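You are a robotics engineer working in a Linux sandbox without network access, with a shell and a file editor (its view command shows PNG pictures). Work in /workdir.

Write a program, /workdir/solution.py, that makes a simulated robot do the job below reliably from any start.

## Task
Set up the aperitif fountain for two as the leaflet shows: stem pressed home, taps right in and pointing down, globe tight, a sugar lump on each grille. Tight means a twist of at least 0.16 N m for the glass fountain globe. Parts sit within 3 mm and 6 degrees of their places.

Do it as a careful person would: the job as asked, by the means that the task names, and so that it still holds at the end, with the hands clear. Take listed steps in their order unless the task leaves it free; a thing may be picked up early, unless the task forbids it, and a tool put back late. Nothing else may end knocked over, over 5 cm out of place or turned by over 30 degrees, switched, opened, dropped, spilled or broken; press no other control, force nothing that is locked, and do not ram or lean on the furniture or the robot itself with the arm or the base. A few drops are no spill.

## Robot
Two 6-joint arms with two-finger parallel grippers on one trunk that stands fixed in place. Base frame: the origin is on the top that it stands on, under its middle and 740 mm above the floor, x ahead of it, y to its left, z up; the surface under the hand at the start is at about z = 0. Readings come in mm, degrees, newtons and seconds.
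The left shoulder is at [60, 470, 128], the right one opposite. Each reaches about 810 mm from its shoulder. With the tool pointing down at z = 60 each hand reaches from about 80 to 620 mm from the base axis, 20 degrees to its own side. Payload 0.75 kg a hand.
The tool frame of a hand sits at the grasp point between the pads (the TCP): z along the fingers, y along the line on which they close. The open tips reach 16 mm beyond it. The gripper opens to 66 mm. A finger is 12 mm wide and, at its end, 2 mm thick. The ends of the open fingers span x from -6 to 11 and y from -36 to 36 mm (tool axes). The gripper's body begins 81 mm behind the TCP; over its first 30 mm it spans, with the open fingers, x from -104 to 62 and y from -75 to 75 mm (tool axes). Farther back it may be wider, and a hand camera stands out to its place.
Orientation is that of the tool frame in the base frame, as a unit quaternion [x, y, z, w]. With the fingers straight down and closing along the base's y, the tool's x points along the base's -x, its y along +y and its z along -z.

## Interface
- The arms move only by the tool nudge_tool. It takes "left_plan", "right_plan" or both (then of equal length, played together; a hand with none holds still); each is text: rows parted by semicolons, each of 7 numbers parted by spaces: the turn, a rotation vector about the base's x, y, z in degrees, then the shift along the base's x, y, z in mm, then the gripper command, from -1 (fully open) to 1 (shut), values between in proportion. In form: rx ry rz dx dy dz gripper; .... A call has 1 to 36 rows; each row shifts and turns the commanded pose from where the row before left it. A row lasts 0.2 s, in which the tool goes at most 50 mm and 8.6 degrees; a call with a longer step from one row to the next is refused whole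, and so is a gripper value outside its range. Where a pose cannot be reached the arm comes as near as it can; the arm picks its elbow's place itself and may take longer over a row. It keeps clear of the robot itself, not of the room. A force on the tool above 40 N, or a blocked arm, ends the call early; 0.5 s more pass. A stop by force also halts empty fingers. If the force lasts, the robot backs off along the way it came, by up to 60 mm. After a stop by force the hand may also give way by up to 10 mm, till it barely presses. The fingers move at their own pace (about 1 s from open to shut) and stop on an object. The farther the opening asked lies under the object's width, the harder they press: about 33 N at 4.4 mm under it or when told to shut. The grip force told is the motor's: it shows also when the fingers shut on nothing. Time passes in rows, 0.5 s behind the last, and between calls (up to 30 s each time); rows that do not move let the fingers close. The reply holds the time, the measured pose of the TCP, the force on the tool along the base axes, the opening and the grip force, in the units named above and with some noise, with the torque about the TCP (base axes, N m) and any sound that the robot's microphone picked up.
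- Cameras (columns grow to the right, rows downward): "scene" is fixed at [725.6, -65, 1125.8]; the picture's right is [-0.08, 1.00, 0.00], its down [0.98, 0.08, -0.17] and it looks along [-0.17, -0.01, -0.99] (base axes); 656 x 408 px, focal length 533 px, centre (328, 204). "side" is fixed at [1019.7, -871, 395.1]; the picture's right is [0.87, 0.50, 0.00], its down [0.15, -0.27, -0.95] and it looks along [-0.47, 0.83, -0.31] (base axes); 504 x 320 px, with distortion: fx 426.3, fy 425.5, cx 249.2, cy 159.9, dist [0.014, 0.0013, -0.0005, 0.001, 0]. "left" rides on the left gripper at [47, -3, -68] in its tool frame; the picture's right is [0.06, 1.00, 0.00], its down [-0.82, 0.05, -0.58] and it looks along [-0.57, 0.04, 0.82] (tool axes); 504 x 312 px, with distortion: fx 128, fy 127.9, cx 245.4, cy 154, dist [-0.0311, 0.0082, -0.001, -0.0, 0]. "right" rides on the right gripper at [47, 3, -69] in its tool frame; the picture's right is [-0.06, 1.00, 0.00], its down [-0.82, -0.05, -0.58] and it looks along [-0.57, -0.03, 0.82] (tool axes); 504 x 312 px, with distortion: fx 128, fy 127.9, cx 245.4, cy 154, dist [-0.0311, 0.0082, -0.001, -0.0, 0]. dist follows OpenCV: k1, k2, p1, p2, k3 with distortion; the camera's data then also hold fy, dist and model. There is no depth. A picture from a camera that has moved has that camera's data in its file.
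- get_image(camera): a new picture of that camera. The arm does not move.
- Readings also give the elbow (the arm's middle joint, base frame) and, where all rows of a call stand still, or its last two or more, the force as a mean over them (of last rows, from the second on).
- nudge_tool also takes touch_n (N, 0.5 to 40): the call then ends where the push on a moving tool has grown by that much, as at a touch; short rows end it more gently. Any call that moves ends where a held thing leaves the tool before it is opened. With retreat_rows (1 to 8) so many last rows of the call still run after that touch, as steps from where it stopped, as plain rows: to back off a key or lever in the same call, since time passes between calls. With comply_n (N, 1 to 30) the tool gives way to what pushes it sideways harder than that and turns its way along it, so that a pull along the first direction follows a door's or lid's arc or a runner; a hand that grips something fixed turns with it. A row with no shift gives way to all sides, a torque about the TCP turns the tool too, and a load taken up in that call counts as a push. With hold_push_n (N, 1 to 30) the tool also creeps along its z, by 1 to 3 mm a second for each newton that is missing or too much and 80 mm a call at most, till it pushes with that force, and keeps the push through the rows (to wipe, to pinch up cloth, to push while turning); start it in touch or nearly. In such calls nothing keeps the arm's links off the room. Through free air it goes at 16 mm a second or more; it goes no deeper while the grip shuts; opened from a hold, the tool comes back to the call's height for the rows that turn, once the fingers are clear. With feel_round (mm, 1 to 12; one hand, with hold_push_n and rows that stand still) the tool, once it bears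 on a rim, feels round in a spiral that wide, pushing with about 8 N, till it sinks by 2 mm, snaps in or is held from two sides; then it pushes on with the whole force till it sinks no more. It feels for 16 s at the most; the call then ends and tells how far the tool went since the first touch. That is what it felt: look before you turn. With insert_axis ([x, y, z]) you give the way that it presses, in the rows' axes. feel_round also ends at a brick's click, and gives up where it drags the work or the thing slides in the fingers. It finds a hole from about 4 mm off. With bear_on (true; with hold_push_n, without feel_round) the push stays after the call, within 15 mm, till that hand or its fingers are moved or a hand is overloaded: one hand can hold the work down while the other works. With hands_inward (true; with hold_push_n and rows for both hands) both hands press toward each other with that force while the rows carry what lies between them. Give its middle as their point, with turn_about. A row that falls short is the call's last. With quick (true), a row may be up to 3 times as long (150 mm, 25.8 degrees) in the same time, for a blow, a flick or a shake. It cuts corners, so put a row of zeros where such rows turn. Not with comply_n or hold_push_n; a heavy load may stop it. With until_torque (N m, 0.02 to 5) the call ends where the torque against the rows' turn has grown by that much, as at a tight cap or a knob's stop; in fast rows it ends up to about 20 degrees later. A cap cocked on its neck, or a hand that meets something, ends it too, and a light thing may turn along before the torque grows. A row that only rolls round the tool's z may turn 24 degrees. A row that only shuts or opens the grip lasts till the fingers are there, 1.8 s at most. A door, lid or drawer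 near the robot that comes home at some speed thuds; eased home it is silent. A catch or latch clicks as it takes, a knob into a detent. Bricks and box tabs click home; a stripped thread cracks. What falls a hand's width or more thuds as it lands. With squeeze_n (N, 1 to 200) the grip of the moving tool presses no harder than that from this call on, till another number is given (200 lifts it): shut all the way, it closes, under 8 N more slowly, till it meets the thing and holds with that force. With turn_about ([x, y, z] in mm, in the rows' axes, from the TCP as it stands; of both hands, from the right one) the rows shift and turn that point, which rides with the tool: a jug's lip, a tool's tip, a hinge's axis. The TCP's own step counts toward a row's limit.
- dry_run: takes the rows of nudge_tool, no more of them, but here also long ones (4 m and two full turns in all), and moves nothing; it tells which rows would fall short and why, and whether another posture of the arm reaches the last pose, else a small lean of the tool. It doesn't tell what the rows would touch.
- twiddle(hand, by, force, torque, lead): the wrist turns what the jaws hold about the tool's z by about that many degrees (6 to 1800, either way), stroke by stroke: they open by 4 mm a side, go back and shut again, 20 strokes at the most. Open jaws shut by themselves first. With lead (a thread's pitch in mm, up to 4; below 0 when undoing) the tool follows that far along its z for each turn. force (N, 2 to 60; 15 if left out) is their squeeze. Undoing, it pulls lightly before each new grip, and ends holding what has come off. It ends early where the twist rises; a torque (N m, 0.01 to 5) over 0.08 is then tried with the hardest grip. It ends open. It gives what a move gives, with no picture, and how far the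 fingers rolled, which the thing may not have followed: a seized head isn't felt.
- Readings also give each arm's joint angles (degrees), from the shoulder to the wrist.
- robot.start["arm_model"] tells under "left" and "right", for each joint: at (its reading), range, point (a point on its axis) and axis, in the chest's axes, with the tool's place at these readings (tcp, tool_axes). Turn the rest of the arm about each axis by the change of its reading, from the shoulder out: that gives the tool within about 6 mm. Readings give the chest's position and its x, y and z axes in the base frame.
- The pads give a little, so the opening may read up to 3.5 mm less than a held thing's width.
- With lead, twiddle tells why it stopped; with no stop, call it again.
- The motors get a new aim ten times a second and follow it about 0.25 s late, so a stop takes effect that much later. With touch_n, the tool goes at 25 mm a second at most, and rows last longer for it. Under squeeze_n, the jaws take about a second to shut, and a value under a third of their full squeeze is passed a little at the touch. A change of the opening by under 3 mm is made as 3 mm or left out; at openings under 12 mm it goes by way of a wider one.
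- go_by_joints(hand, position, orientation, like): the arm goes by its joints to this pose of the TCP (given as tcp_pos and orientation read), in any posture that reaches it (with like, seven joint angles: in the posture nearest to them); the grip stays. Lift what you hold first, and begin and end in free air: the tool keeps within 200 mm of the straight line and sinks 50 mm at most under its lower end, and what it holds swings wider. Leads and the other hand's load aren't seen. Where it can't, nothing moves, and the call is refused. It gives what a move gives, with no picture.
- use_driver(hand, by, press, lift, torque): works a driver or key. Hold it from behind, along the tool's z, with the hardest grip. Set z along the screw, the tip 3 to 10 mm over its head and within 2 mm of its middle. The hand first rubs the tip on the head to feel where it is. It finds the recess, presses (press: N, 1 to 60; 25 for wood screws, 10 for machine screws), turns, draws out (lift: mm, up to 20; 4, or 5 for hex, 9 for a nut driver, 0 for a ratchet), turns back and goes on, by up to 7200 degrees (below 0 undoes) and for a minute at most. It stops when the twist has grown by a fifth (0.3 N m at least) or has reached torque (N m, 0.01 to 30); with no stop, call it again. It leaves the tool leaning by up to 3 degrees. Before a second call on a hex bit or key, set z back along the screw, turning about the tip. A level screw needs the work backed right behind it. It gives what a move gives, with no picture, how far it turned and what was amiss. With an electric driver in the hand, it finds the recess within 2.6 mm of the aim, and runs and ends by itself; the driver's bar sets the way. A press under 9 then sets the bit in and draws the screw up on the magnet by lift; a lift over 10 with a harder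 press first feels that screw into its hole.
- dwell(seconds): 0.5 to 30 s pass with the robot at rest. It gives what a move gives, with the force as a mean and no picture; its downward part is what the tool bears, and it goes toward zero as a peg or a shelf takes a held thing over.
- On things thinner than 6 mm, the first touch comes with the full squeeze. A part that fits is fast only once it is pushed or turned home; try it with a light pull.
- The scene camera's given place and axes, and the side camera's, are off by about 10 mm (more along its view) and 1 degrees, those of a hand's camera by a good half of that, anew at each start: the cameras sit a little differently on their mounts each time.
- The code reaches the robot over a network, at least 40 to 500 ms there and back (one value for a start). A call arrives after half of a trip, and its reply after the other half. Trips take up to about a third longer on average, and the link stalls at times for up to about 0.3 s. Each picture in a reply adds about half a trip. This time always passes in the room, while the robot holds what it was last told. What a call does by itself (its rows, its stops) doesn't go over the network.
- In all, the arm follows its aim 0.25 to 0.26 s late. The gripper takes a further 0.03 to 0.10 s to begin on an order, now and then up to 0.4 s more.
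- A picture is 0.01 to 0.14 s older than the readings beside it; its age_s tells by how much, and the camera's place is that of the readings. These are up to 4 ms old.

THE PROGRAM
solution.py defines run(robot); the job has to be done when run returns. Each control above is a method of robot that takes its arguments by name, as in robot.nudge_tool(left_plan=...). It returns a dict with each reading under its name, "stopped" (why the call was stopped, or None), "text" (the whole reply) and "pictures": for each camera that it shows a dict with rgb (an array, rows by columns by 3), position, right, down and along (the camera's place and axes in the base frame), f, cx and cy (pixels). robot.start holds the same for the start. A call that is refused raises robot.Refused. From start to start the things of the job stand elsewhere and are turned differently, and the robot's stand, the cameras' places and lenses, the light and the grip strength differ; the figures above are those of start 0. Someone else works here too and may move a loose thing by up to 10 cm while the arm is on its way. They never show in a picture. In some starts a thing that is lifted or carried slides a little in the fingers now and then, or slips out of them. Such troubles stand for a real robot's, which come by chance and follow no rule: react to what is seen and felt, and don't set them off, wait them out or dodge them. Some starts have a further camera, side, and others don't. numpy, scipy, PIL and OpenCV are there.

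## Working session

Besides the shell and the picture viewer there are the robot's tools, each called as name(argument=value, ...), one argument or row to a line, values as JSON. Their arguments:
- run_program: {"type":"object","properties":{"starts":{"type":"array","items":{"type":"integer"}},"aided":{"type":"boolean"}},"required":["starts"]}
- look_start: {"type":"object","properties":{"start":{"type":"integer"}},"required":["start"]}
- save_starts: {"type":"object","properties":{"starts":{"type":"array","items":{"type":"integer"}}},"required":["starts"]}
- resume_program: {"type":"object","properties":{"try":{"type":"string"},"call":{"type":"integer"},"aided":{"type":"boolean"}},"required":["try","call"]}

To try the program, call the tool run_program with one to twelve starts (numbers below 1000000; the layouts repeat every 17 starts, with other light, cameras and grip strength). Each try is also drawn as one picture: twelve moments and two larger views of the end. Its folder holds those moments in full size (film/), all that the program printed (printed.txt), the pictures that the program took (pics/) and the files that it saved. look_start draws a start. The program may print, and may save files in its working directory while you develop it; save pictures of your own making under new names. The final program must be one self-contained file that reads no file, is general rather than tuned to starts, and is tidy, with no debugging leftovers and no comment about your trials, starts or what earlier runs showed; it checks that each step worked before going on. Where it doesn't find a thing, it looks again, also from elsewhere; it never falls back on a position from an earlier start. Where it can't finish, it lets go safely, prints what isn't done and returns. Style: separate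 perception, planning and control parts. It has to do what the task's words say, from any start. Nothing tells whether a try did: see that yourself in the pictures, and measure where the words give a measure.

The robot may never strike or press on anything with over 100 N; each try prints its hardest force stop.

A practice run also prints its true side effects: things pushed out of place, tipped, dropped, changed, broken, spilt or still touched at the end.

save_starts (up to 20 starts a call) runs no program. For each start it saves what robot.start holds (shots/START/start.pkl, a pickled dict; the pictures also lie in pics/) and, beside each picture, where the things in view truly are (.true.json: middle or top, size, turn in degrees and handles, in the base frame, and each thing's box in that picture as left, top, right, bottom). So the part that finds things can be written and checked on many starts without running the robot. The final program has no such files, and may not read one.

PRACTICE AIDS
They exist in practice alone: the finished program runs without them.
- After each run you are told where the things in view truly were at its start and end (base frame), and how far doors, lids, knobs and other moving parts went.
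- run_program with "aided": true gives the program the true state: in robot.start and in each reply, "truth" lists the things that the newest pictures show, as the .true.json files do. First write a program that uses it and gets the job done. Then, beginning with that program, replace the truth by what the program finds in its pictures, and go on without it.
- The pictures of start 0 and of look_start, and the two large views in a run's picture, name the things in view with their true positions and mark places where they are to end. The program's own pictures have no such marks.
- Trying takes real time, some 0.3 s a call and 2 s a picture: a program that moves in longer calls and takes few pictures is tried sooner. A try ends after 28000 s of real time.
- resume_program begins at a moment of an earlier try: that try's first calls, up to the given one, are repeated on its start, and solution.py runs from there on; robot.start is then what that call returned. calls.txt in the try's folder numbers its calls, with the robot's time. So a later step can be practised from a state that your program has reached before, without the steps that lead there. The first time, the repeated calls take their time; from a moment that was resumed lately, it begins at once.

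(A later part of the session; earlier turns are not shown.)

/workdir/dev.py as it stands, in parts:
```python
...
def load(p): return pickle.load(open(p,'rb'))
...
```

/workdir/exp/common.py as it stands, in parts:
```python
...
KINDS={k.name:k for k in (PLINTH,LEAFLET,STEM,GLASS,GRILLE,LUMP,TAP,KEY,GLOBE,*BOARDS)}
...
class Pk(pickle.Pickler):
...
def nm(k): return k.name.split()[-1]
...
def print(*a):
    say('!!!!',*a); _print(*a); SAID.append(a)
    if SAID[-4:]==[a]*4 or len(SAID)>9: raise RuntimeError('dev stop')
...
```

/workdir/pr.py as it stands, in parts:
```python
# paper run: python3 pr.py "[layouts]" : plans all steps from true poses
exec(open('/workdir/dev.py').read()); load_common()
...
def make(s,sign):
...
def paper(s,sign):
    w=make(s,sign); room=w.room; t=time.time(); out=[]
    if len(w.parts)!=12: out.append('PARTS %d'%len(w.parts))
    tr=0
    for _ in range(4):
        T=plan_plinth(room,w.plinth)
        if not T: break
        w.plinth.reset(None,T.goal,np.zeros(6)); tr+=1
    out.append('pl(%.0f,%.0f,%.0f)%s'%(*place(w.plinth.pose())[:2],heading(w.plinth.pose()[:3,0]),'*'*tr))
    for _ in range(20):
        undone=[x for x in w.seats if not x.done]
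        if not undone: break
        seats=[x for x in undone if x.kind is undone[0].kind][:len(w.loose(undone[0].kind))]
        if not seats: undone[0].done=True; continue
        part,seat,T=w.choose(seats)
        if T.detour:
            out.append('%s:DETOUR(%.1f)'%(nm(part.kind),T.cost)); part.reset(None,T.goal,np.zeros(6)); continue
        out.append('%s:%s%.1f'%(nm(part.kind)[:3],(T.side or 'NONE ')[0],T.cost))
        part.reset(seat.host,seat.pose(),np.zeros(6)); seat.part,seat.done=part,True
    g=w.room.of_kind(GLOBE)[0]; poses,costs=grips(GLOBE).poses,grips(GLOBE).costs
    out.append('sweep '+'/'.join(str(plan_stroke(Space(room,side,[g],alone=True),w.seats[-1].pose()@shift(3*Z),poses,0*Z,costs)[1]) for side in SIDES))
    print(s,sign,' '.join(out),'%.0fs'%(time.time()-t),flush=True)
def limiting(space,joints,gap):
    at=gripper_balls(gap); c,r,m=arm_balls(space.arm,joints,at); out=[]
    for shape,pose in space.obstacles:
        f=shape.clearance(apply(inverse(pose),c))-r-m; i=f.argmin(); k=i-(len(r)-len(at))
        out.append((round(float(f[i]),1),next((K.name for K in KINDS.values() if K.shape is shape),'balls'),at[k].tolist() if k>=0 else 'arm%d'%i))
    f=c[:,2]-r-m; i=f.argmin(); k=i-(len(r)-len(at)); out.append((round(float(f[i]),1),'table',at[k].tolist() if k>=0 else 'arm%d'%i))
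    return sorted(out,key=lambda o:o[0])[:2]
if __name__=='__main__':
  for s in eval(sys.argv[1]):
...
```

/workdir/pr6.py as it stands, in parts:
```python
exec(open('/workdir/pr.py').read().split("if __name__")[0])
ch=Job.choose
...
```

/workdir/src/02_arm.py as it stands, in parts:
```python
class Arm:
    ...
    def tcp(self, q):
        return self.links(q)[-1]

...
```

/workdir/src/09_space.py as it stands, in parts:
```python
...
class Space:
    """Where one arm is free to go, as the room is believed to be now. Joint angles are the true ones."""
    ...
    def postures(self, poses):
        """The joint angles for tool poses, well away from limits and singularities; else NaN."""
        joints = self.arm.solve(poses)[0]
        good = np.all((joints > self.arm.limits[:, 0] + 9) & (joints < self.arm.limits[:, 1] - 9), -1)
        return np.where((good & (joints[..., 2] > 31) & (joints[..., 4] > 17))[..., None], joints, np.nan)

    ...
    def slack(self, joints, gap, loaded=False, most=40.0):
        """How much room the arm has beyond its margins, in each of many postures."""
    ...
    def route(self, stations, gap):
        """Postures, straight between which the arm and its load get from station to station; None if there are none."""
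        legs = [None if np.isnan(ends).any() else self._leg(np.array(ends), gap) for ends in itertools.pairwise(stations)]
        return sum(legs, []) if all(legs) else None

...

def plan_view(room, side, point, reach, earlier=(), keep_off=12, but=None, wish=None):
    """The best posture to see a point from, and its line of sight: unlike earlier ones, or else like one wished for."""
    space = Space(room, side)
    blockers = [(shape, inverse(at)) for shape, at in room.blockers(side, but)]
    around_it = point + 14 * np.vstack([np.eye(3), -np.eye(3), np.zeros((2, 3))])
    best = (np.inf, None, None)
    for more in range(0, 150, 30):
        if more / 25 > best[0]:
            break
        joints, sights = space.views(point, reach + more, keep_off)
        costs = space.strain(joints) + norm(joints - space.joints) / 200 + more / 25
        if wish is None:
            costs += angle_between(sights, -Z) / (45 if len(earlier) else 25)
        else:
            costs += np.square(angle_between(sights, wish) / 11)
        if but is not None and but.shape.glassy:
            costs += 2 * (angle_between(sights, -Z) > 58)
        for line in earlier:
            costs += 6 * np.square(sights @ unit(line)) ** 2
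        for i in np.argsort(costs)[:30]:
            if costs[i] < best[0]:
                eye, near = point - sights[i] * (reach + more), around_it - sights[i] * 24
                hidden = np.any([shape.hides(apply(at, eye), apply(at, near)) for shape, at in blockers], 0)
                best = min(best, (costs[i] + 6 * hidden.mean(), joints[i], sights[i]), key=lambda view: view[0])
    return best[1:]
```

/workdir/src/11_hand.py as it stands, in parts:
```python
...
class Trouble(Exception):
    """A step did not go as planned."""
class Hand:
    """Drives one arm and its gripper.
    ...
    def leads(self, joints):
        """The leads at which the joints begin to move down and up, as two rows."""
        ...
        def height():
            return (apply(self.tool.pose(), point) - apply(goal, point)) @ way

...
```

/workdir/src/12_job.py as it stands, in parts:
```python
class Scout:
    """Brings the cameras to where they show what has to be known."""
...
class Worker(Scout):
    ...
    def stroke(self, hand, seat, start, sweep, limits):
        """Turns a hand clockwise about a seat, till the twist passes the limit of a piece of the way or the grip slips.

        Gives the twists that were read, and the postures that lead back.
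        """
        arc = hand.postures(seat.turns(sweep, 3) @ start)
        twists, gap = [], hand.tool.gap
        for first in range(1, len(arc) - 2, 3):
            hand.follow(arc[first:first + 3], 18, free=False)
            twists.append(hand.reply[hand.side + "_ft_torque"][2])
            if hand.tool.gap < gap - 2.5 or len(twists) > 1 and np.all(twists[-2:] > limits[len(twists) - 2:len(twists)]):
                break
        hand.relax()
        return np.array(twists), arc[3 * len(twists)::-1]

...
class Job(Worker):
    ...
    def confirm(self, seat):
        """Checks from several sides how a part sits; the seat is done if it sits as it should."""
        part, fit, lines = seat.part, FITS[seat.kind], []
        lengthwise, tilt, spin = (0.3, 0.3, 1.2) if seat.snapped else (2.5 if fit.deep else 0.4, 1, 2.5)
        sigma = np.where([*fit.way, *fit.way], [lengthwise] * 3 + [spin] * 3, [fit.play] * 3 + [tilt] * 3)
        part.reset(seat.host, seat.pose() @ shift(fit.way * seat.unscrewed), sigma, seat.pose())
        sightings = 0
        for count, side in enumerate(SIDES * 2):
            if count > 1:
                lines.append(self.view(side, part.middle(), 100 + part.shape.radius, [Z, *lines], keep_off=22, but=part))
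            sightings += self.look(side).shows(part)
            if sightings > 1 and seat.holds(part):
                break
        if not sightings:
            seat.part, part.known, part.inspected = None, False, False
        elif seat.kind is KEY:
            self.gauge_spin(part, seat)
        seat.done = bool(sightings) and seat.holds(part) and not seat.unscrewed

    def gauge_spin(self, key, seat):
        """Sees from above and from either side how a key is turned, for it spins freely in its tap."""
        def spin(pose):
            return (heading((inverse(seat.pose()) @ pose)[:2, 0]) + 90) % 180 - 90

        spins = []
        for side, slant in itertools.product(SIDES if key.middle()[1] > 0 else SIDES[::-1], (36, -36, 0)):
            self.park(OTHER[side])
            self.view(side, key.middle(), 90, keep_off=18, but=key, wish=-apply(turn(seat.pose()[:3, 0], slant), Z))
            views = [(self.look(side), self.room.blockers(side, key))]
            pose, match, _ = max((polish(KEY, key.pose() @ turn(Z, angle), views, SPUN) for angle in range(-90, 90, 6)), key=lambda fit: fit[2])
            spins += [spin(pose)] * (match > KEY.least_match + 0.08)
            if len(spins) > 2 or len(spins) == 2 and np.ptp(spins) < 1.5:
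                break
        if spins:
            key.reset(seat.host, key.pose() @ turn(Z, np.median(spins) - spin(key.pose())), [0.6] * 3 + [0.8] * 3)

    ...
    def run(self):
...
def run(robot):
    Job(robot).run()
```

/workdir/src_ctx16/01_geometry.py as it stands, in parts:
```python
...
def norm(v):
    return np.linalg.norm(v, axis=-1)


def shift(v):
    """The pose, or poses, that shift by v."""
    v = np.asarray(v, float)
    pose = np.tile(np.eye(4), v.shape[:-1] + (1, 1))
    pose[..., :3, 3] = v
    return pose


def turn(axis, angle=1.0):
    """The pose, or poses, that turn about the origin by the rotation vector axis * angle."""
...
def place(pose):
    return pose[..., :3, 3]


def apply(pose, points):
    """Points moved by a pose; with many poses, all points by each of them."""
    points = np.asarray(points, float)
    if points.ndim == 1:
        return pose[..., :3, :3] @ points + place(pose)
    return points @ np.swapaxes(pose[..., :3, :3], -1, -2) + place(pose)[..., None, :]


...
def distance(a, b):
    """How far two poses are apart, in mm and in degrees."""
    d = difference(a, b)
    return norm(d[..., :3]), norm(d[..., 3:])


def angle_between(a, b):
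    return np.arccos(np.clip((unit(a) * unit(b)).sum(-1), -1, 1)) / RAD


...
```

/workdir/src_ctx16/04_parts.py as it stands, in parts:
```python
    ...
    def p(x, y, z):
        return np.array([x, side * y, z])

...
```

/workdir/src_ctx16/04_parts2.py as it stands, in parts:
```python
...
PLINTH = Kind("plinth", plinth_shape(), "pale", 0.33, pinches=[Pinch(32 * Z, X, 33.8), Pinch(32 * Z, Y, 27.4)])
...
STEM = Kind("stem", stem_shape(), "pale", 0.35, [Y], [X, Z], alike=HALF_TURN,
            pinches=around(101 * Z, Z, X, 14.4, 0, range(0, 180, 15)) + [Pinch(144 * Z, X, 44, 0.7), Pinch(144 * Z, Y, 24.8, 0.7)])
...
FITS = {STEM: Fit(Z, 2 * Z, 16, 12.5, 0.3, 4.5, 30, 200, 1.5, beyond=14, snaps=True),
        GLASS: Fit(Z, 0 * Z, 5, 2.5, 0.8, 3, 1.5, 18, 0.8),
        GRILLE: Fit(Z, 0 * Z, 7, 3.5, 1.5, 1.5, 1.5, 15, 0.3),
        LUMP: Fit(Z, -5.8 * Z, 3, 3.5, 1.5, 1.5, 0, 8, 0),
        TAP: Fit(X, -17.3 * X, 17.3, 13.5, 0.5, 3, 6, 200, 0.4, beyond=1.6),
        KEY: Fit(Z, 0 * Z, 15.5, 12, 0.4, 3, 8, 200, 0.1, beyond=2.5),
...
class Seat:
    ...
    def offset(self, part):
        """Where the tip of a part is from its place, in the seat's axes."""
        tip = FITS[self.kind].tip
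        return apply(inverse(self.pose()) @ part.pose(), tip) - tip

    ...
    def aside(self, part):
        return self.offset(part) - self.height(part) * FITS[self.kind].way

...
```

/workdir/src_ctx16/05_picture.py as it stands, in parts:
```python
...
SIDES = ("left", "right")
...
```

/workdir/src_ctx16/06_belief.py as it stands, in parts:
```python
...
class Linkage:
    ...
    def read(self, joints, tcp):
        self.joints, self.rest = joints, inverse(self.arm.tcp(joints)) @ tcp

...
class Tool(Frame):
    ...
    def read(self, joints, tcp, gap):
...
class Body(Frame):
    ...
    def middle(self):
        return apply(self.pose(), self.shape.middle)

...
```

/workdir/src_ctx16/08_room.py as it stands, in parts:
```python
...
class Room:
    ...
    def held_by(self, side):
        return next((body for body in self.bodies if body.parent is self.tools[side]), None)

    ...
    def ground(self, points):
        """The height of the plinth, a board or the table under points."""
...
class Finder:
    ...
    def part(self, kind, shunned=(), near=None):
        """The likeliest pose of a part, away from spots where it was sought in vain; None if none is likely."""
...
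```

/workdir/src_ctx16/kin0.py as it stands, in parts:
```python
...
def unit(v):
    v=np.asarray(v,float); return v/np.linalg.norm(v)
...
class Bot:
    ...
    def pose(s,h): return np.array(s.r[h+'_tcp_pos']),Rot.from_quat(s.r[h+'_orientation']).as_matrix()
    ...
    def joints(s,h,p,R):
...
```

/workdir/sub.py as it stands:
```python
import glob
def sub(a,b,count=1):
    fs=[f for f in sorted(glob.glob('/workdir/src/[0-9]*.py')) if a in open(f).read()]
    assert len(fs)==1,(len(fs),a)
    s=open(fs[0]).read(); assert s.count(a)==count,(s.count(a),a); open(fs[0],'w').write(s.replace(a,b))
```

```bash
cd /workdir && export OMP_NUM_THREADS=1 && sed -i 's/poses,0\*Z,costs)/poses,0*Z,120,costs)/' pr.py && cat > mock.py <<'E'
# python3 mock.py "[layouts]" : whole control flow with ideal arms and blind trust in the belief
import sys; ARGS=sys.argv[1]; src=open('/workdir/pr.py').read(); exec(src[:src.index("if __name__")])
def say(*a): pass
class Pic:
    def __init__(s,room,camera):
        s.camera=camera; s.pose=room.cameras[camera].pose(); s.matches={b:.8 for b in room.bodies}
        for b in room.bodies: b.match=.8
    def shows(s,b): return True
def send(h,commands,**k):
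    q=np.array(commands[-1]); h.command=q; w=W[0]; w.calls+=1
    q=q-h.leads(q).mean(0); part=h.room.held_by(h.side); old=h.linkage.joints
    h.tool.read(q,h.arm.tcp(q),h.tool.gap); h.reply=dict(h.reply,text='',**{h.side+'_ft_torque':[0,0,.1+.3*(w.turns>20)]})
    if part and part.kind is STEM and w.seats[0].height(part)<0 and norm(w.seats[0].aside(part))<3: h.heard='snap'; h.tool.read(old,h.arm.tcp(old),h.tool.gap)
    return False
def set_jaws(h,opening,squeeze=200):
    w=W[0]; h.opening=opening; gap=opening or (w.width if w.turns<0 else 55); w.turns+=w.turns>=0
    h.tool.read(h.linkage.joints,h.arm.tcp(h.linkage.joints),gap)
Hand.send=send; Hand.set_jaws=set_jaws; Hand.command_directly=lambda h,q:None
Scout.look=lambda w,camera,bodies=None:Pic(w.room,camera)
polish=lambda kind,pose,views,spread=None:(pose,.8,1-distance(pose,W[0].keypose)[1]/999)
def locate(w,part): part.inspected=True
Scout.locate=locate
def wrapf(cls,name,fn):
    f=getattr(cls,name)
    def g(*a,**k): fn(*a,**k); return f(*a,**k)
    setattr(cls,name,g)
wrapf(Worker,'grasp',lambda w,p,t:(setattr(w,'width',t.width-1),w.out.append('%s:%s%.1f%s'%(nm(p.kind)[:3],t.side[0],t.cost,'D'*t.detour))))
wrapf(Worker,'screw',lambda w,*a:setattr(w,'turns',0))
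wrapf(Job,'gauge_spin',lambda w,key,seat:(setattr(w,'keypose',key.pose()),w.out.append('gauge')))
_view=Scout.view
def view(w,side,point,reach,*a,wish=None,**k):
    line=_view(w,side,point,reach,*a,wish=wish,**k)
    if wish is not None: w.out.append('%s%.0f/%.0f/%.0f'%(side[0],angle_between(line,wish),angle_between(line,-Z),norm(point-place(w.room.cameras[side].pose()))))
    return line
Scout.view=view
W=[None]
for s in eval(ARGS):
    w=W[0]=make(s,1); w.calls=0; w.turns=-1; w.out=[]; t=time.time()
    for h in w.hands.values(): h.command=h.linkage.joints
    try: w.run()
    except Exception: traceback.print_exc()
    print(s,' '.join(w.out),w.calls,'%.0fs'%(time.time()-t),flush=True)
E
(python3 mock.py "[2,5,14]" > v/a.txt 2>&1 & python3 mock.py "[1,6,16]" 2>&1 | cut -c1-700; wait; cut -c1-700 v/a.txt)
```

```text
Traceback (most recent call last):
  File "/workdir/mock.py", line 40, in <module>
    try: w.run()
         ~~~~~^^
  File "/workdir/src/12_job.py", line 697, in run
    elif not self.advance():
             ~~~~~~~~~~~~^^
  File "common", line 96, in g
  File "common", line 106, in <lambda>
  File "common", line 49, in checkpoint
AttributeError: 'R' object has no attribute 'n'
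1  0 0s
Traceback (most recent call last):
  File "/workdir/mock.py", line 40, in <module>
    try: w.run()
         ~~~~~^^
  File "/workdir/src/12_job.py", line 697, in run
    elif not self.advance():
             ~~~~~~~~~~~~^^
  File "common", line 96, in g
  File "common", line 106, in <lambda>
  File "common", line 49, in checkpoint
AttributeError: 'R' object has no attribute 'n'
6  0 0s
Traceback (most recent call last):
  File "/workdir/mock.py", line 40, in <module>
    try: w.run()
         ~~~~~^^
  File "/workdir/src/12_job.py", line 697, in run
    elif not self.advance():
             ~~~~~~~~~~~~^^
  File "common", line 96, in g
  File "common", line 106, in <lambda>
  File "common", line 49, in checkpoint
AttributeError: 'R' object has no attribute 'n'
16  0 0s
Traceback (most recent call last):
  File "/workdir/mock.py", line 40, in <module>
    try: w.run()
         ~~~~~^^
  File "/workdir/src/12_job.py", line 697, in run
    elif not self.advance():
             ~~~~~~~~~~~~^^
  File "common", line 96, in g
  File "common", line 106, in <lambda>
  File "common", line 49, in checkpoint
AttributeError: 'R' object has no attribute 'n'
2  0 0s
Traceback (most recent call last):
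  File "/workdir/mock.py", line 40, in <module>
    try: w.run()
         ~~~~~^^
  File "/workdir/src/12_job.py", line 697, in run
    elif not self.advance():
             ~~~~~~~~~~~~^^
  File "common", line 96, in g
  File "common", line 106, in <lambda>
  File "common", line 49, in checkpoint
AttributeError: 'R' object has no attribute 'n'
5  0 0s
Traceback (most recent call last):
  File "/workdir/mock.py", line 40, in <module>
    try: w.run()
         ~~~~~^^
  File "/workdir/src/12_job.py", line 697, in run
    elif not self.advance():
             ~~~~~~~~~~~~^^
  File "common", line 96, in g
  File "common", line 106, in <lambda>
  File "common", line 49, in checkpoint
AttributeError: 'R' object has no attribute 'n'
14  0 0s
```

```bash
cd /workdir && export OMP_NUM_THREADS=1 && sed -i 's/^def say(\*a): pass/def say(*a): pass\ncheckpoint=say; R.n=0; R.truth=None/' mock.py && (python3 mock.py "[2,5,14]" > v/a.txt 2>&1 & python3 mock.py "[1,6,16]" 2>&1 | cut -c1-700 | tail -20; wait; cut -c1-700 v/a.txt | tail -20)
```

```text
Trouble: no hand can take the sugar lump to its place.
Trouble: no hand can take the sugar lump to its place.
Trouble: no hand can take the sugar lump to its place.
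Trouble: no hand can take the sugar lump to its place.
Trouble: no hand can take the sugar lump to its place.
Trouble: no hand can take the sugar lump to its place.
Trouble: no hand can take the sugar lump to its place.
Trouble: no hand can take the sugar lump to its place.
Trouble: no hand can take the sugar lump to its place.
Trouble: no hand can take the sugar lump to its place.
Trouble: no hand can take the sugar lump to its place.
Trouble: no hand can take the sugar lump to its place.
Trouble: no hand can take the sugar lump to its place.
Trouble: no hand can take the sugar lump to its place.
Trouble: no hand can take the sugar lump to its place.
Trouble: no hand can take the sugar lump to its place.
Trouble: no hand can take the sugar lump to its place.
Trouble: no hand can take the sugar lump to its place.
Not done: sugar lump, tap, tap, key, key, globe.
16 pli:r0.4 pli:r0.1 ste:l6.4D ste:r2.0 gla:l0.0 gla:r0.0 gri:r0.6 gri:l0.6 lum:l1.6 lum:r4.3D 228 47s
Trouble: the tap does not go in.
Trouble: the tap does not go in.
Trouble: the tap does not go in.
Trouble: the tap does not go in.
Trouble: the tap does not go in.
Trouble: the tap does not go in.
Trouble: the tap does not go in.
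Trouble: the tap does not go in.
Trouble: the tap does not go in.
Trouble: the tap does not go in.
Trouble: the tap does not go in.
Trouble: the tap does not go in.
Trouble: the tap does not go in.
Trouble: the tap does not go in.
Trouble: the tap does not go in.
Trouble: the tap does not go in.
Trouble: the tap does not go in.
Trouble: the tap does not go in.
Not done: tap, key, key, globe.
14 pli:r0.3 ste:l1.4 ste:l0.0 gla:r0.0 gla:l0.0 gri:r0.3 gri:l0.6 lum:r1.5 lum:l1.9 tap:l0.3 tap:r0.3 tap:r0.5 tap:l0.8 tap:l0.4 tap:l0.4 tap:l0.4 tap:l0.5 tap:l0.5 tap:l0.5 tap:l0.6 tap:l0.6 tap:l0.6 tap:l0.6 tap:l0.7 tap:l0.7 tap:l0.7 tap:l0.7 tap:l0.8 tap:l0.8 tap:l0.8 tap:l0.9 tap:l0.9 tap:l0.9 tap:l1.0 tap:l1.0 tap:l1.0 tap:l1.0 5946 283s
```

```bash
cd /workdir && export OMP_NUM_THREADS=1 && python3 - <<'E'
s=open('mock.py').read()
a=s.index('def send('); b=s.index('def set_jaws')
s=s[:a]+'''def send(h,commands,**k):
    w=W[0]; w.calls+=1; part=h.room.held_by(h.side)
    for c in commands:
        old=h.linkage.joints; down,up=h.leads(c); q=np.clip(old,c-up,c-down); h.command=np.array(c)
        h.tool.read(q,h.arm.tcp(q),h.tool.gap)
        if part and part.kind is not PLINTH:
            seat=min((x for x in w.seats if x.kind is part.kind),key=lambda x:norm(x.offset(part)))
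            home=norm(seat.offset(part))<20 and seat.height(part)<FITS[part.kind].thread-.3
            if home or (apply(part.pose(),part.shape.hull)[:,2].min()<h.room.ground(part.middle())-.5 and h.arm.tcp(q)[2,3]<h.arm.tcp(old)[2,3]):
                h.heard='snap'*(part.kind is STEM and bool(home)); h.tool.read(old,h.arm.tcp(old),h.tool.gap)
    h.reply=dict(h.reply,text='',**{h.side+'_ft_torque':[0,0,.1+.3*(w.turns>20)]})
    return False
'''+s[b:]
s=s.replace("    try: w.run()","    w.MOST_STEPS=26\n    try: w.run()")
open('mock.py','w').write(s)
E
(python3 mock.py "[2,5,14]" > v/a.txt 2>&1 & python3 mock.py "[1,6,16]" 2>&1 | cut -c1-700 | uniq | tail -12; wait; cut -c1-700 v/a.txt | uniq | tail -12)
```

```text
The fountain is set up.
1 pli:r0.1 ste:l0.4 gla:r0.0 gla:l0.0 gri:r0.5 gri:l0.6 lum:r1.8 lum:l1.8 tap:l0.7 tap:r1.2 key:r0.3 gauge r8/40/91 r35/16/121 key:l1.2 gauge r27/16/91 r11/36/91 gauge r27/16/91 r11/36/91 gauge r8/30/91 r35/16/121 glo:r0.0 gauge r39/6/91 r8/30/91 gauge r7/30/91 r48/16/151 474 49s
The fountain is set up.
6 pli:l0.3 ste:l0.1 gla:l0.0 gla:r0.0 gri:r0.6 gri:l0.6 lum:r1.9 lum:l3.2 tap:r0.2 tap:l1.3 key:l0.3 gauge l36/22/90 l8/40/91 key:r0.4 gauge l7/41/90 l27/12/90 gauge l36/22/90 l8/40/91 gauge l7/29/91 l25/16/90 glo:r0.0 gauge l57/22/150 l8/40/91 gauge l10/36/90 l31/30/90 475 50s
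Trouble: the right hand cannot reach that far.
The fountain is set up.
16 pli:r0.4 pli:r0.1 ste:l6.4D ste:r1.6 gla:l0.0 gla:r0.0 gri:r0.6 gri:l0.6 lum:l1.6 lum:r4.3D lum:r2.0 tap:l0.0 tap:r0.7 key:l1.1 gauge l11/30/90 l1/36/90 key:r2.0 gauge r7/36/91 r34/9/91 gauge l11/30/90 l1/36/90 gauge r7/41/91 r44/24/91 glo:r0.0 gauge l11/30/90 l1/36/90 gauge r11/36/91 r44/24/91 472 68s
The fountain is set up.
2 pli:l0.2 ste:l0.4 gla:r0.0 gla:l0.0 gri:l0.0 gri:r0.6 lum:l1.1 lum:r1.5 tap:l0.0 tap:r0.7 key:l0.4 gauge l32/9/91 l15/45/91 key:r1.3 gauge r10/36/91 r17/30/91 gauge l32/9/91 l15/45/91 gauge r4/40/91 r17/30/91 glo:r0.0 gauge l32/9/91 l17/30/91 gauge r4/40/91 r17/30/91 453 72s
The fountain is set up.
5 pli:l2.6 ste:l1.3 gla:l0.0 gla:r0.0 gri:r0.6 gri:l2.5 lum:r1.5 lum:l2.4 tap:r0.0 tap:l1.3 key:l0.5 gauge l40/9/121 l7/40/91 key:r1.0 gauge l8/30/91 l35/9/91 gauge l40/9/121 l7/40/91 gauge l8/30/91 l35/9/91 glo:r0.0 gauge l43/16/211 l13/40/91 gauge l5/36/91 l45/9/121 473 54s
The fountain is set up.
14 pli:r0.3 ste:l1.3 gla:r0.0 gla:l0.0 gri:r0.3 gri:l0.6 lum:r1.5 lum:l1.8 tap:r0.3 tap:l0.3 key:r0.6 gauge r6/41/91 r21/45/91 key:l0.8 gauge l33/9/91 l19/24/91 gauge l33/9/91 l19/24/91 gauge r5/40/91 r21/45/91 glo:r0.0 gauge l33/9/91 l14/30/91 gauge r5/40/91 r21/45/91 442 56s
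```

```bash
cd /workdir && export OMP_NUM_THREADS=1 && python3 - <<'E'
from sub import sub
sub("(36, -36, 0)):","(33, 46, 0)):")
sub("wish=-apply(turn(seat.pose()[:3, 0], slant), Z))","wishes=apply(turn(seat.pose()[:3, 0], [slant, -slant]), -Z))")
sub("but=None, wish=None):","but=None, wishes=None):")
sub("or else like one wished for","or else like one of some wishes")
sub("        if wish is None:","        if wishes is None:")
sub("np.square(angle_between(sights, wish) / 11)","np.square(angle_between(sights[:, None], wishes).min(1) / 11)")
sub("Sees from above and from either side how a key is turned","Sees from two or three slants how a key is turned")
s=open('mock.py').read()
s=s.replace("wish=None","wishes=None").replace("wish=wish","wishes=wishes").replace("if wish is not","if wishes is not").replace("angle_between(line,wish)","angle_between(line,wishes).min()")
s=s.replace("W=[None]","W=[None]\nTrouble.__init__=lambda t,m:print('  at',[f.name for f in traceback.extract_stack()[1:-1]],[h.linkage.joints.round() for h in W[0].hands.values()])")
open('mock.py','w').write(s)
E
(python3 mock.py "[0,3,4,7,8,9]" > v/a.txt 2>&1 & python3 mock.py "[16,10,11,12,13,15]" 2>&1 | cut -c1-700 | uniq | grep -v "is set up"| tail -22; wait; cut -c1-700 v/a.txt | uniq | grep -v "is set up"| tail -22)
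```

```text
  at ['run', 'g', 'advance', 'place_plinth', 'g', 'g', 'drag', 'g', 'glide', 'postures'] [array([  0., -20., 100.,   0.,  90.,   0.]), array([  43.,   39.,   91.,  147.,   11., -151.])]
Trouble: the right hand cannot reach that far.
16 pli:r0.4 pli:r0.1 ste:l6.4D ste:r1.6 gla:l0.0 gla:r0.0 gri:r0.6 gri:l0.6 lum:l1.6 lum:r4.3D lum:r2.0 tap:l0.0 tap:r0.7 key:l1.1 gauge l3/36/90 l10/36/90 key:r2.0 gauge r7/30/91 r1/45/91 gauge l3/36/90 l10/36/90 gauge r7/36/91 r1/45/91 glo:r0.0 gauge l3/36/90 l10/36/90 gauge r10/30/91 r7/51/91 472 76s
10 pli:l0.2 ste:l2.9 gla:r0.0 gla:l0.0 gri:l0.4 gri:r0.6 lum:l1.6 lum:r1.7 tap:l0.2D tap:r0.2 tap:r4.8 key:r0.4 gauge r6/36/91 r5/41/91 key:l1.2 gauge l4/36/90 l5/41/90 gauge r6/36/91 r5/41/91 gauge l4/36/90 l5/41/90 glo:r0.0 gauge r11/30/91 r6/51/91 gauge l4/36/90 l10/36/90 456 59s
11 pli:r0.2 ste:l0.5 gla:r0.0 gla:l0.4D gla:l0.4 gri:r0.6 gri:l0.6 lum:r1.6 lum:l3.0 tap:r0.2 tap:l1.8 key:l0.5 gauge l3/36/91 l5/45/91 key:r1.2 gauge r3/30/91 r5/45/91 gauge l3/36/91 l5/45/91 gauge r3/30/91 r5/45/91 glo:r0.0 gauge l3/36/91 l5/45/91 gauge r3/30/91 r5/45/91 445 54s
  at ['run', 'g', 'advance', 'fill', 'leave', 'let_go', 'make_way', 'park', 'g', 'travel'] [array([48., 25., 66.,  4., 59., -8.]), array([ 66.,  19.,  96., -84.,  33., -51.])]
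Trouble: the right hand finds no way.
12 pli:r0.2 ste:l1.9D ste:l1.8 gla:l0.0 gla:r0.0 gri:l0.6 gri:r0.6 lum:l2.2 lum:r3.9D lum:r2.5 tap:r0.8 tap:l3.6D tap:r3.5 key:r0.5 gauge r4/36/90 r4/46/90 key:l1.2 key:r0.6 gauge l4/30/91 l7/45/91 gauge l4/30/91 l7/45/91 gauge r4/36/90 r4/46/90 glo:r0.0 gauge l4/30/91 l7/45/91 gauge r4/36/90 r7/45/91 509 54s
13 pli:r0.1 ste:l1.6D ste:l2.5 gla:r0.0 gla:l0.0 gri:r0.6 gri:l0.6 lum:l3.8D lum:l1.8 lum:r4.2D lum:r2.5 tap:l0.0 tap:r0.6 key:r0.7 gauge r3/36/91 r5/41/91 key:l1.1 gauge l9/40/91 l3/45/91 gauge l9/40/91 l3/45/91 gauge r3/36/91 r5/41/91 glo:r0.0 gauge l9/40/91 l3/45/91 gauge r3/36/91 r3/45/91 493 67s
15 ste:l3.6 gla:l0.0 gla:r0.0 gri:r0.6 gri:l0.6 lum:l1.5 lum:r1.7 tap:l0.1 tap:r0.3 key:r0.5 gauge r4/36/91 r8/41/91 key:l1.2 gauge l7/40/91 l7/40/91 gauge l8/36/91 l3/45/91 gauge r4/36/91 r8/41/91 glo:r0.0 gauge l8/36/91 l13/36/91 gauge r4/36/91 r10/36/91 443 45s
  at ['run', 'g', 'recover', 'park', 'g', 'travel'] [array([ 68.,  20.,  94., -82.,  35., -52.]), array([50., 20., 73.,  0., 57., -1.])]
Trouble: the left hand finds no way.
  at ['run', 'g', 'recover', 'park', 'g', 'travel'] [array([ 68.,  20.,  94., -82.,  35., -52.]), array([50., 20., 73.,  0., 57., -1.])]
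Trouble: the left hand finds no way.
  at ['run', 'g', 'recover', 'park', 'g', 'travel'] [array([ 68.,  20.,  94., -82.,  35., -52.]), array([50., 20., 73.,  0., 57., -1.])]
Trouble: the left hand finds no way.
  at ['run', 'g', 'recover', 'park', 'g', 'travel'] [array([ 68.,  20.,  94., -82.,  35., -52.]), array([50., 20., 73.,  0., 57., -1.])]
Trouble: the left hand finds no way.
  at ['run', 'g', 'recover', 'park', 'g', 'travel'] [array([ 68.,  20.,  94., -82.,  35., -52.]), array([50., 20., 73.,  0., 57., -1.])]
Trouble: the left hand finds no way.
  at ['run', 'g', 'recover', 'park', 'g', 'travel'] [array([ 68.,  20.,  94., -82.,  35., -52.]), array([50., 20., 73.,  0., 57., -1.])]
Trouble: the left hand finds no way.
  at ['run', 'g', 'recover', 'park', 'g', 'travel'] [array([ 68.,  20.,  94., -82.,  35., -52.]), array([50., 20., 73.,  0., 57., -1.])]
Trouble: the left hand finds no way.
  at ['run', 'g', 'recover', 'park', 'g', 'travel'] [array([ 68.,  20.,  94., -82.,  35., -52.]), array([50., 20., 73.,  0., 57., -1.])]
Trouble: the left hand finds no way.
  at ['run', 'withdraw', 'park', 'g', 'travel'] [array([ 68.,  20.,  94., -82.,  35., -52.]), array([50., 20., 73.,  0., 57., -1.])]
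Not done: key, key, globe.
4 pli:r0.1 ste:l0.6 gla:l0.0 gla:r0.0 gri:r0.6 gri:l0.6 lum:r1.6 lum:l2.2 tap:r0.1 tap:l0.4 key:r1.2 241 78s
7 pli:r0.3 ste:l0.5D ste:l0.2 gla:l0.0 gla:r1.0 gri:r0.6 gri:l1.3 lum:l1.4 lum:r1.7 tap:l0.0 tap:r1.7 key:l0.5 gauge l4/29/90 l5/45/91 key:r2.0 gauge l8/40/120 l1/45/121 gauge l4/29/90 l5/45/91 gauge l8/40/120 l1/45/121 glo:r0.0 gauge l4/36/90 l11/36/90 gauge l14/36/210 l11/57/180 492 49s
8 pli:l0.3 ste:l0.9 gla:l0.0 gla:r0.0 gri:l0.4 gri:r0.6 lum:l2.1 lum:r2.2 tap:r0.2 tap:l1.1 key:l0.5 gauge l6/30/91 l1/46/91 key:r1.3 gauge l5/30/91 l1/46/91 gauge l6/30/91 l1/46/91 gauge l7/36/91 l1/46/91 glo:r0.0 gauge l5/30/91 l9/45/91 gauge l7/36/91 l12/36/91 471 46s
9 pli:r0.1 ste:l2.4 gla:r0.0 gla:l0.0 gri:l0.6 gri:r0.6 lum:l1.5 lum:r3.4 tap:l0.0 tap:r0.7 key:r0.5 gauge r4/36/91 r4/46/91 key:l1.1 gauge l4/30/91 l7/45/91 gauge l4/30/91 l7/45/91 gauge r4/36/91 r4/46/91 glo:r0.0 gauge l4/30/91 l7/45/91 gauge r4/36/91 r7/45/91 442 47s
```

```bash
cd /workdir && export OMP_NUM_THREADS=1 && cat > m2.py <<'E'
import sys; src=open('/workdir/mock.py').read(); exec(src[:src.index("for s in eval(ARGS)")])
class Stop(BaseException): pass
def init(t,m):
    if 'no way' in m:
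        Pk(open('v/noway%d.pkl'%S,'wb')).dump((m,W[0].room)); raise Stop
Trouble.__init__=init
for S in eval(ARGS):
    w=W[0]=make(S,1); w.calls=0; w.turns=-1; w.out=[]
    for h in w.hands.values(): h.command=h.linkage.joints
    try: w.run()
    except Stop: pass
E
(python3 m2.py "[4]" & python3 m2.py "[12]"; wait); cat > m3.py <<'E'
import sys; src=open('/workdir/pr.py').read(); exec(src[:src.index("if __name__")])
class U(pickle.Unpickler):
    def persistent_load(s,i): return None if i=='robot' else KINDS[i[1:]] if i[0]=='k' else KINDS[i[1:]].shape if i[0]=='s' else globals()[i[1:]]
for S in (4,12):
    m,room=U(open('v/noway%d.pkl'%S,'rb')).load(); print(m)
    for side in SIDES:
        sp=Space(room,side); t=time.time(); r=sp.route([sp.joints,Hand.PARKED],66)
        print(side,sp.joints.round(),place(sp.tool.pose()),sp.tool.pose()[:3,2],limiting(sp,sp.joints,66),r and len(r),'%.1f'%(time.time()-t))
        for d in (-sp.tool.pose()[:3,2],Z,unit(sp.arm.shoulder-place(sp.tool.pose()))):
            print('   ',[float(sp.slack(sp.postures(shift(d*k)@sp.tool.pose()),66).round()) for k in range(0,121,20)])
E
python3 m3.py
```

```text
the left hand finds no way
left [ 68.  20.  94. -82.  35. -52.] [378.38 -25.39 184.92] [ 0.79 -0.46 -0.41] [(3.7, 'balls', [6.5, 42.5, -15.0, 7.5, 1.5]), (22.8, 'leaflet', 'arm18')] None 1.4
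    [4.0, 5.0, 3.0, -7.0, -18.0, -23.0, -33.0]
    [4.0, -14.0, -24.0, -23.0, -21.0, -3.0, -3.0]
    [4.0, 12.0, 3.0, -8.0, -18.0, -23.0, -34.0]
right [50. 20. 73.  0. 57. -1.] [422.74 -43.59 197.52] [ 0.32  0.38 -0.87] [(-1.9, 'balls', [7.0, 46.5, -30.0, 10.0, 2.0]), (21.5, 'tap', [5.0, 35.0, 10.0, 3.0, 0.8])] 1 0.0
    [-2.0, 6.0, 13.0, 24.0, 33.0, 40.0, 40.0]
    [-2.0, 9.0, 22.0, 35.0, 40.0, 40.0, 40.0]
    [-2.0, -7.0, -1.0, 8.0, 19.0, 30.0, 40.0]
the right hand finds no way
left [48. 25. 66.  4. 59. -8.] [435.87  29.05 197.22] [ 0.29 -0.41 -0.87] [(-4.3, 'balls', [15.0, -50.0, -49.0, 12.0, 3.0]), (21.5, 'tap', [5.0, 35.0, 10.0, 3.0, 0.8])] 1 0.0
    [-4.0, 3.0, 12.0, 21.0, 33.0, 40.0, 40.0]
    [-4.0, 7.0, 20.0, 33.0, 40.0, 33.0, -inf]
    [-4.0, -8.0, -5.0, 8.0, 23.0, 34.0, 40.0]
right [ 66.  19.  96. -84.  33. -51.] [391.22  10.55 184.92] [ 0.79  0.46 -0.41] [(4.1, 'balls', [15.0, -50.0, -49.0, 12.0, 3.0]), (29.7, 'leaflet', [-97.0, -10.0, -113.0, 17.0, 6.0])] None 1.4
    [4.0, 7.0, 10.0, 1.0, -9.0, -19.0, -24.0]
    [4.0, -14.0, -23.0, -24.0, -21.0, -3.0, 1.0]
    [4.0, 15.0, 10.0, 1.0, -9.0, -19.0, -24.0]
```

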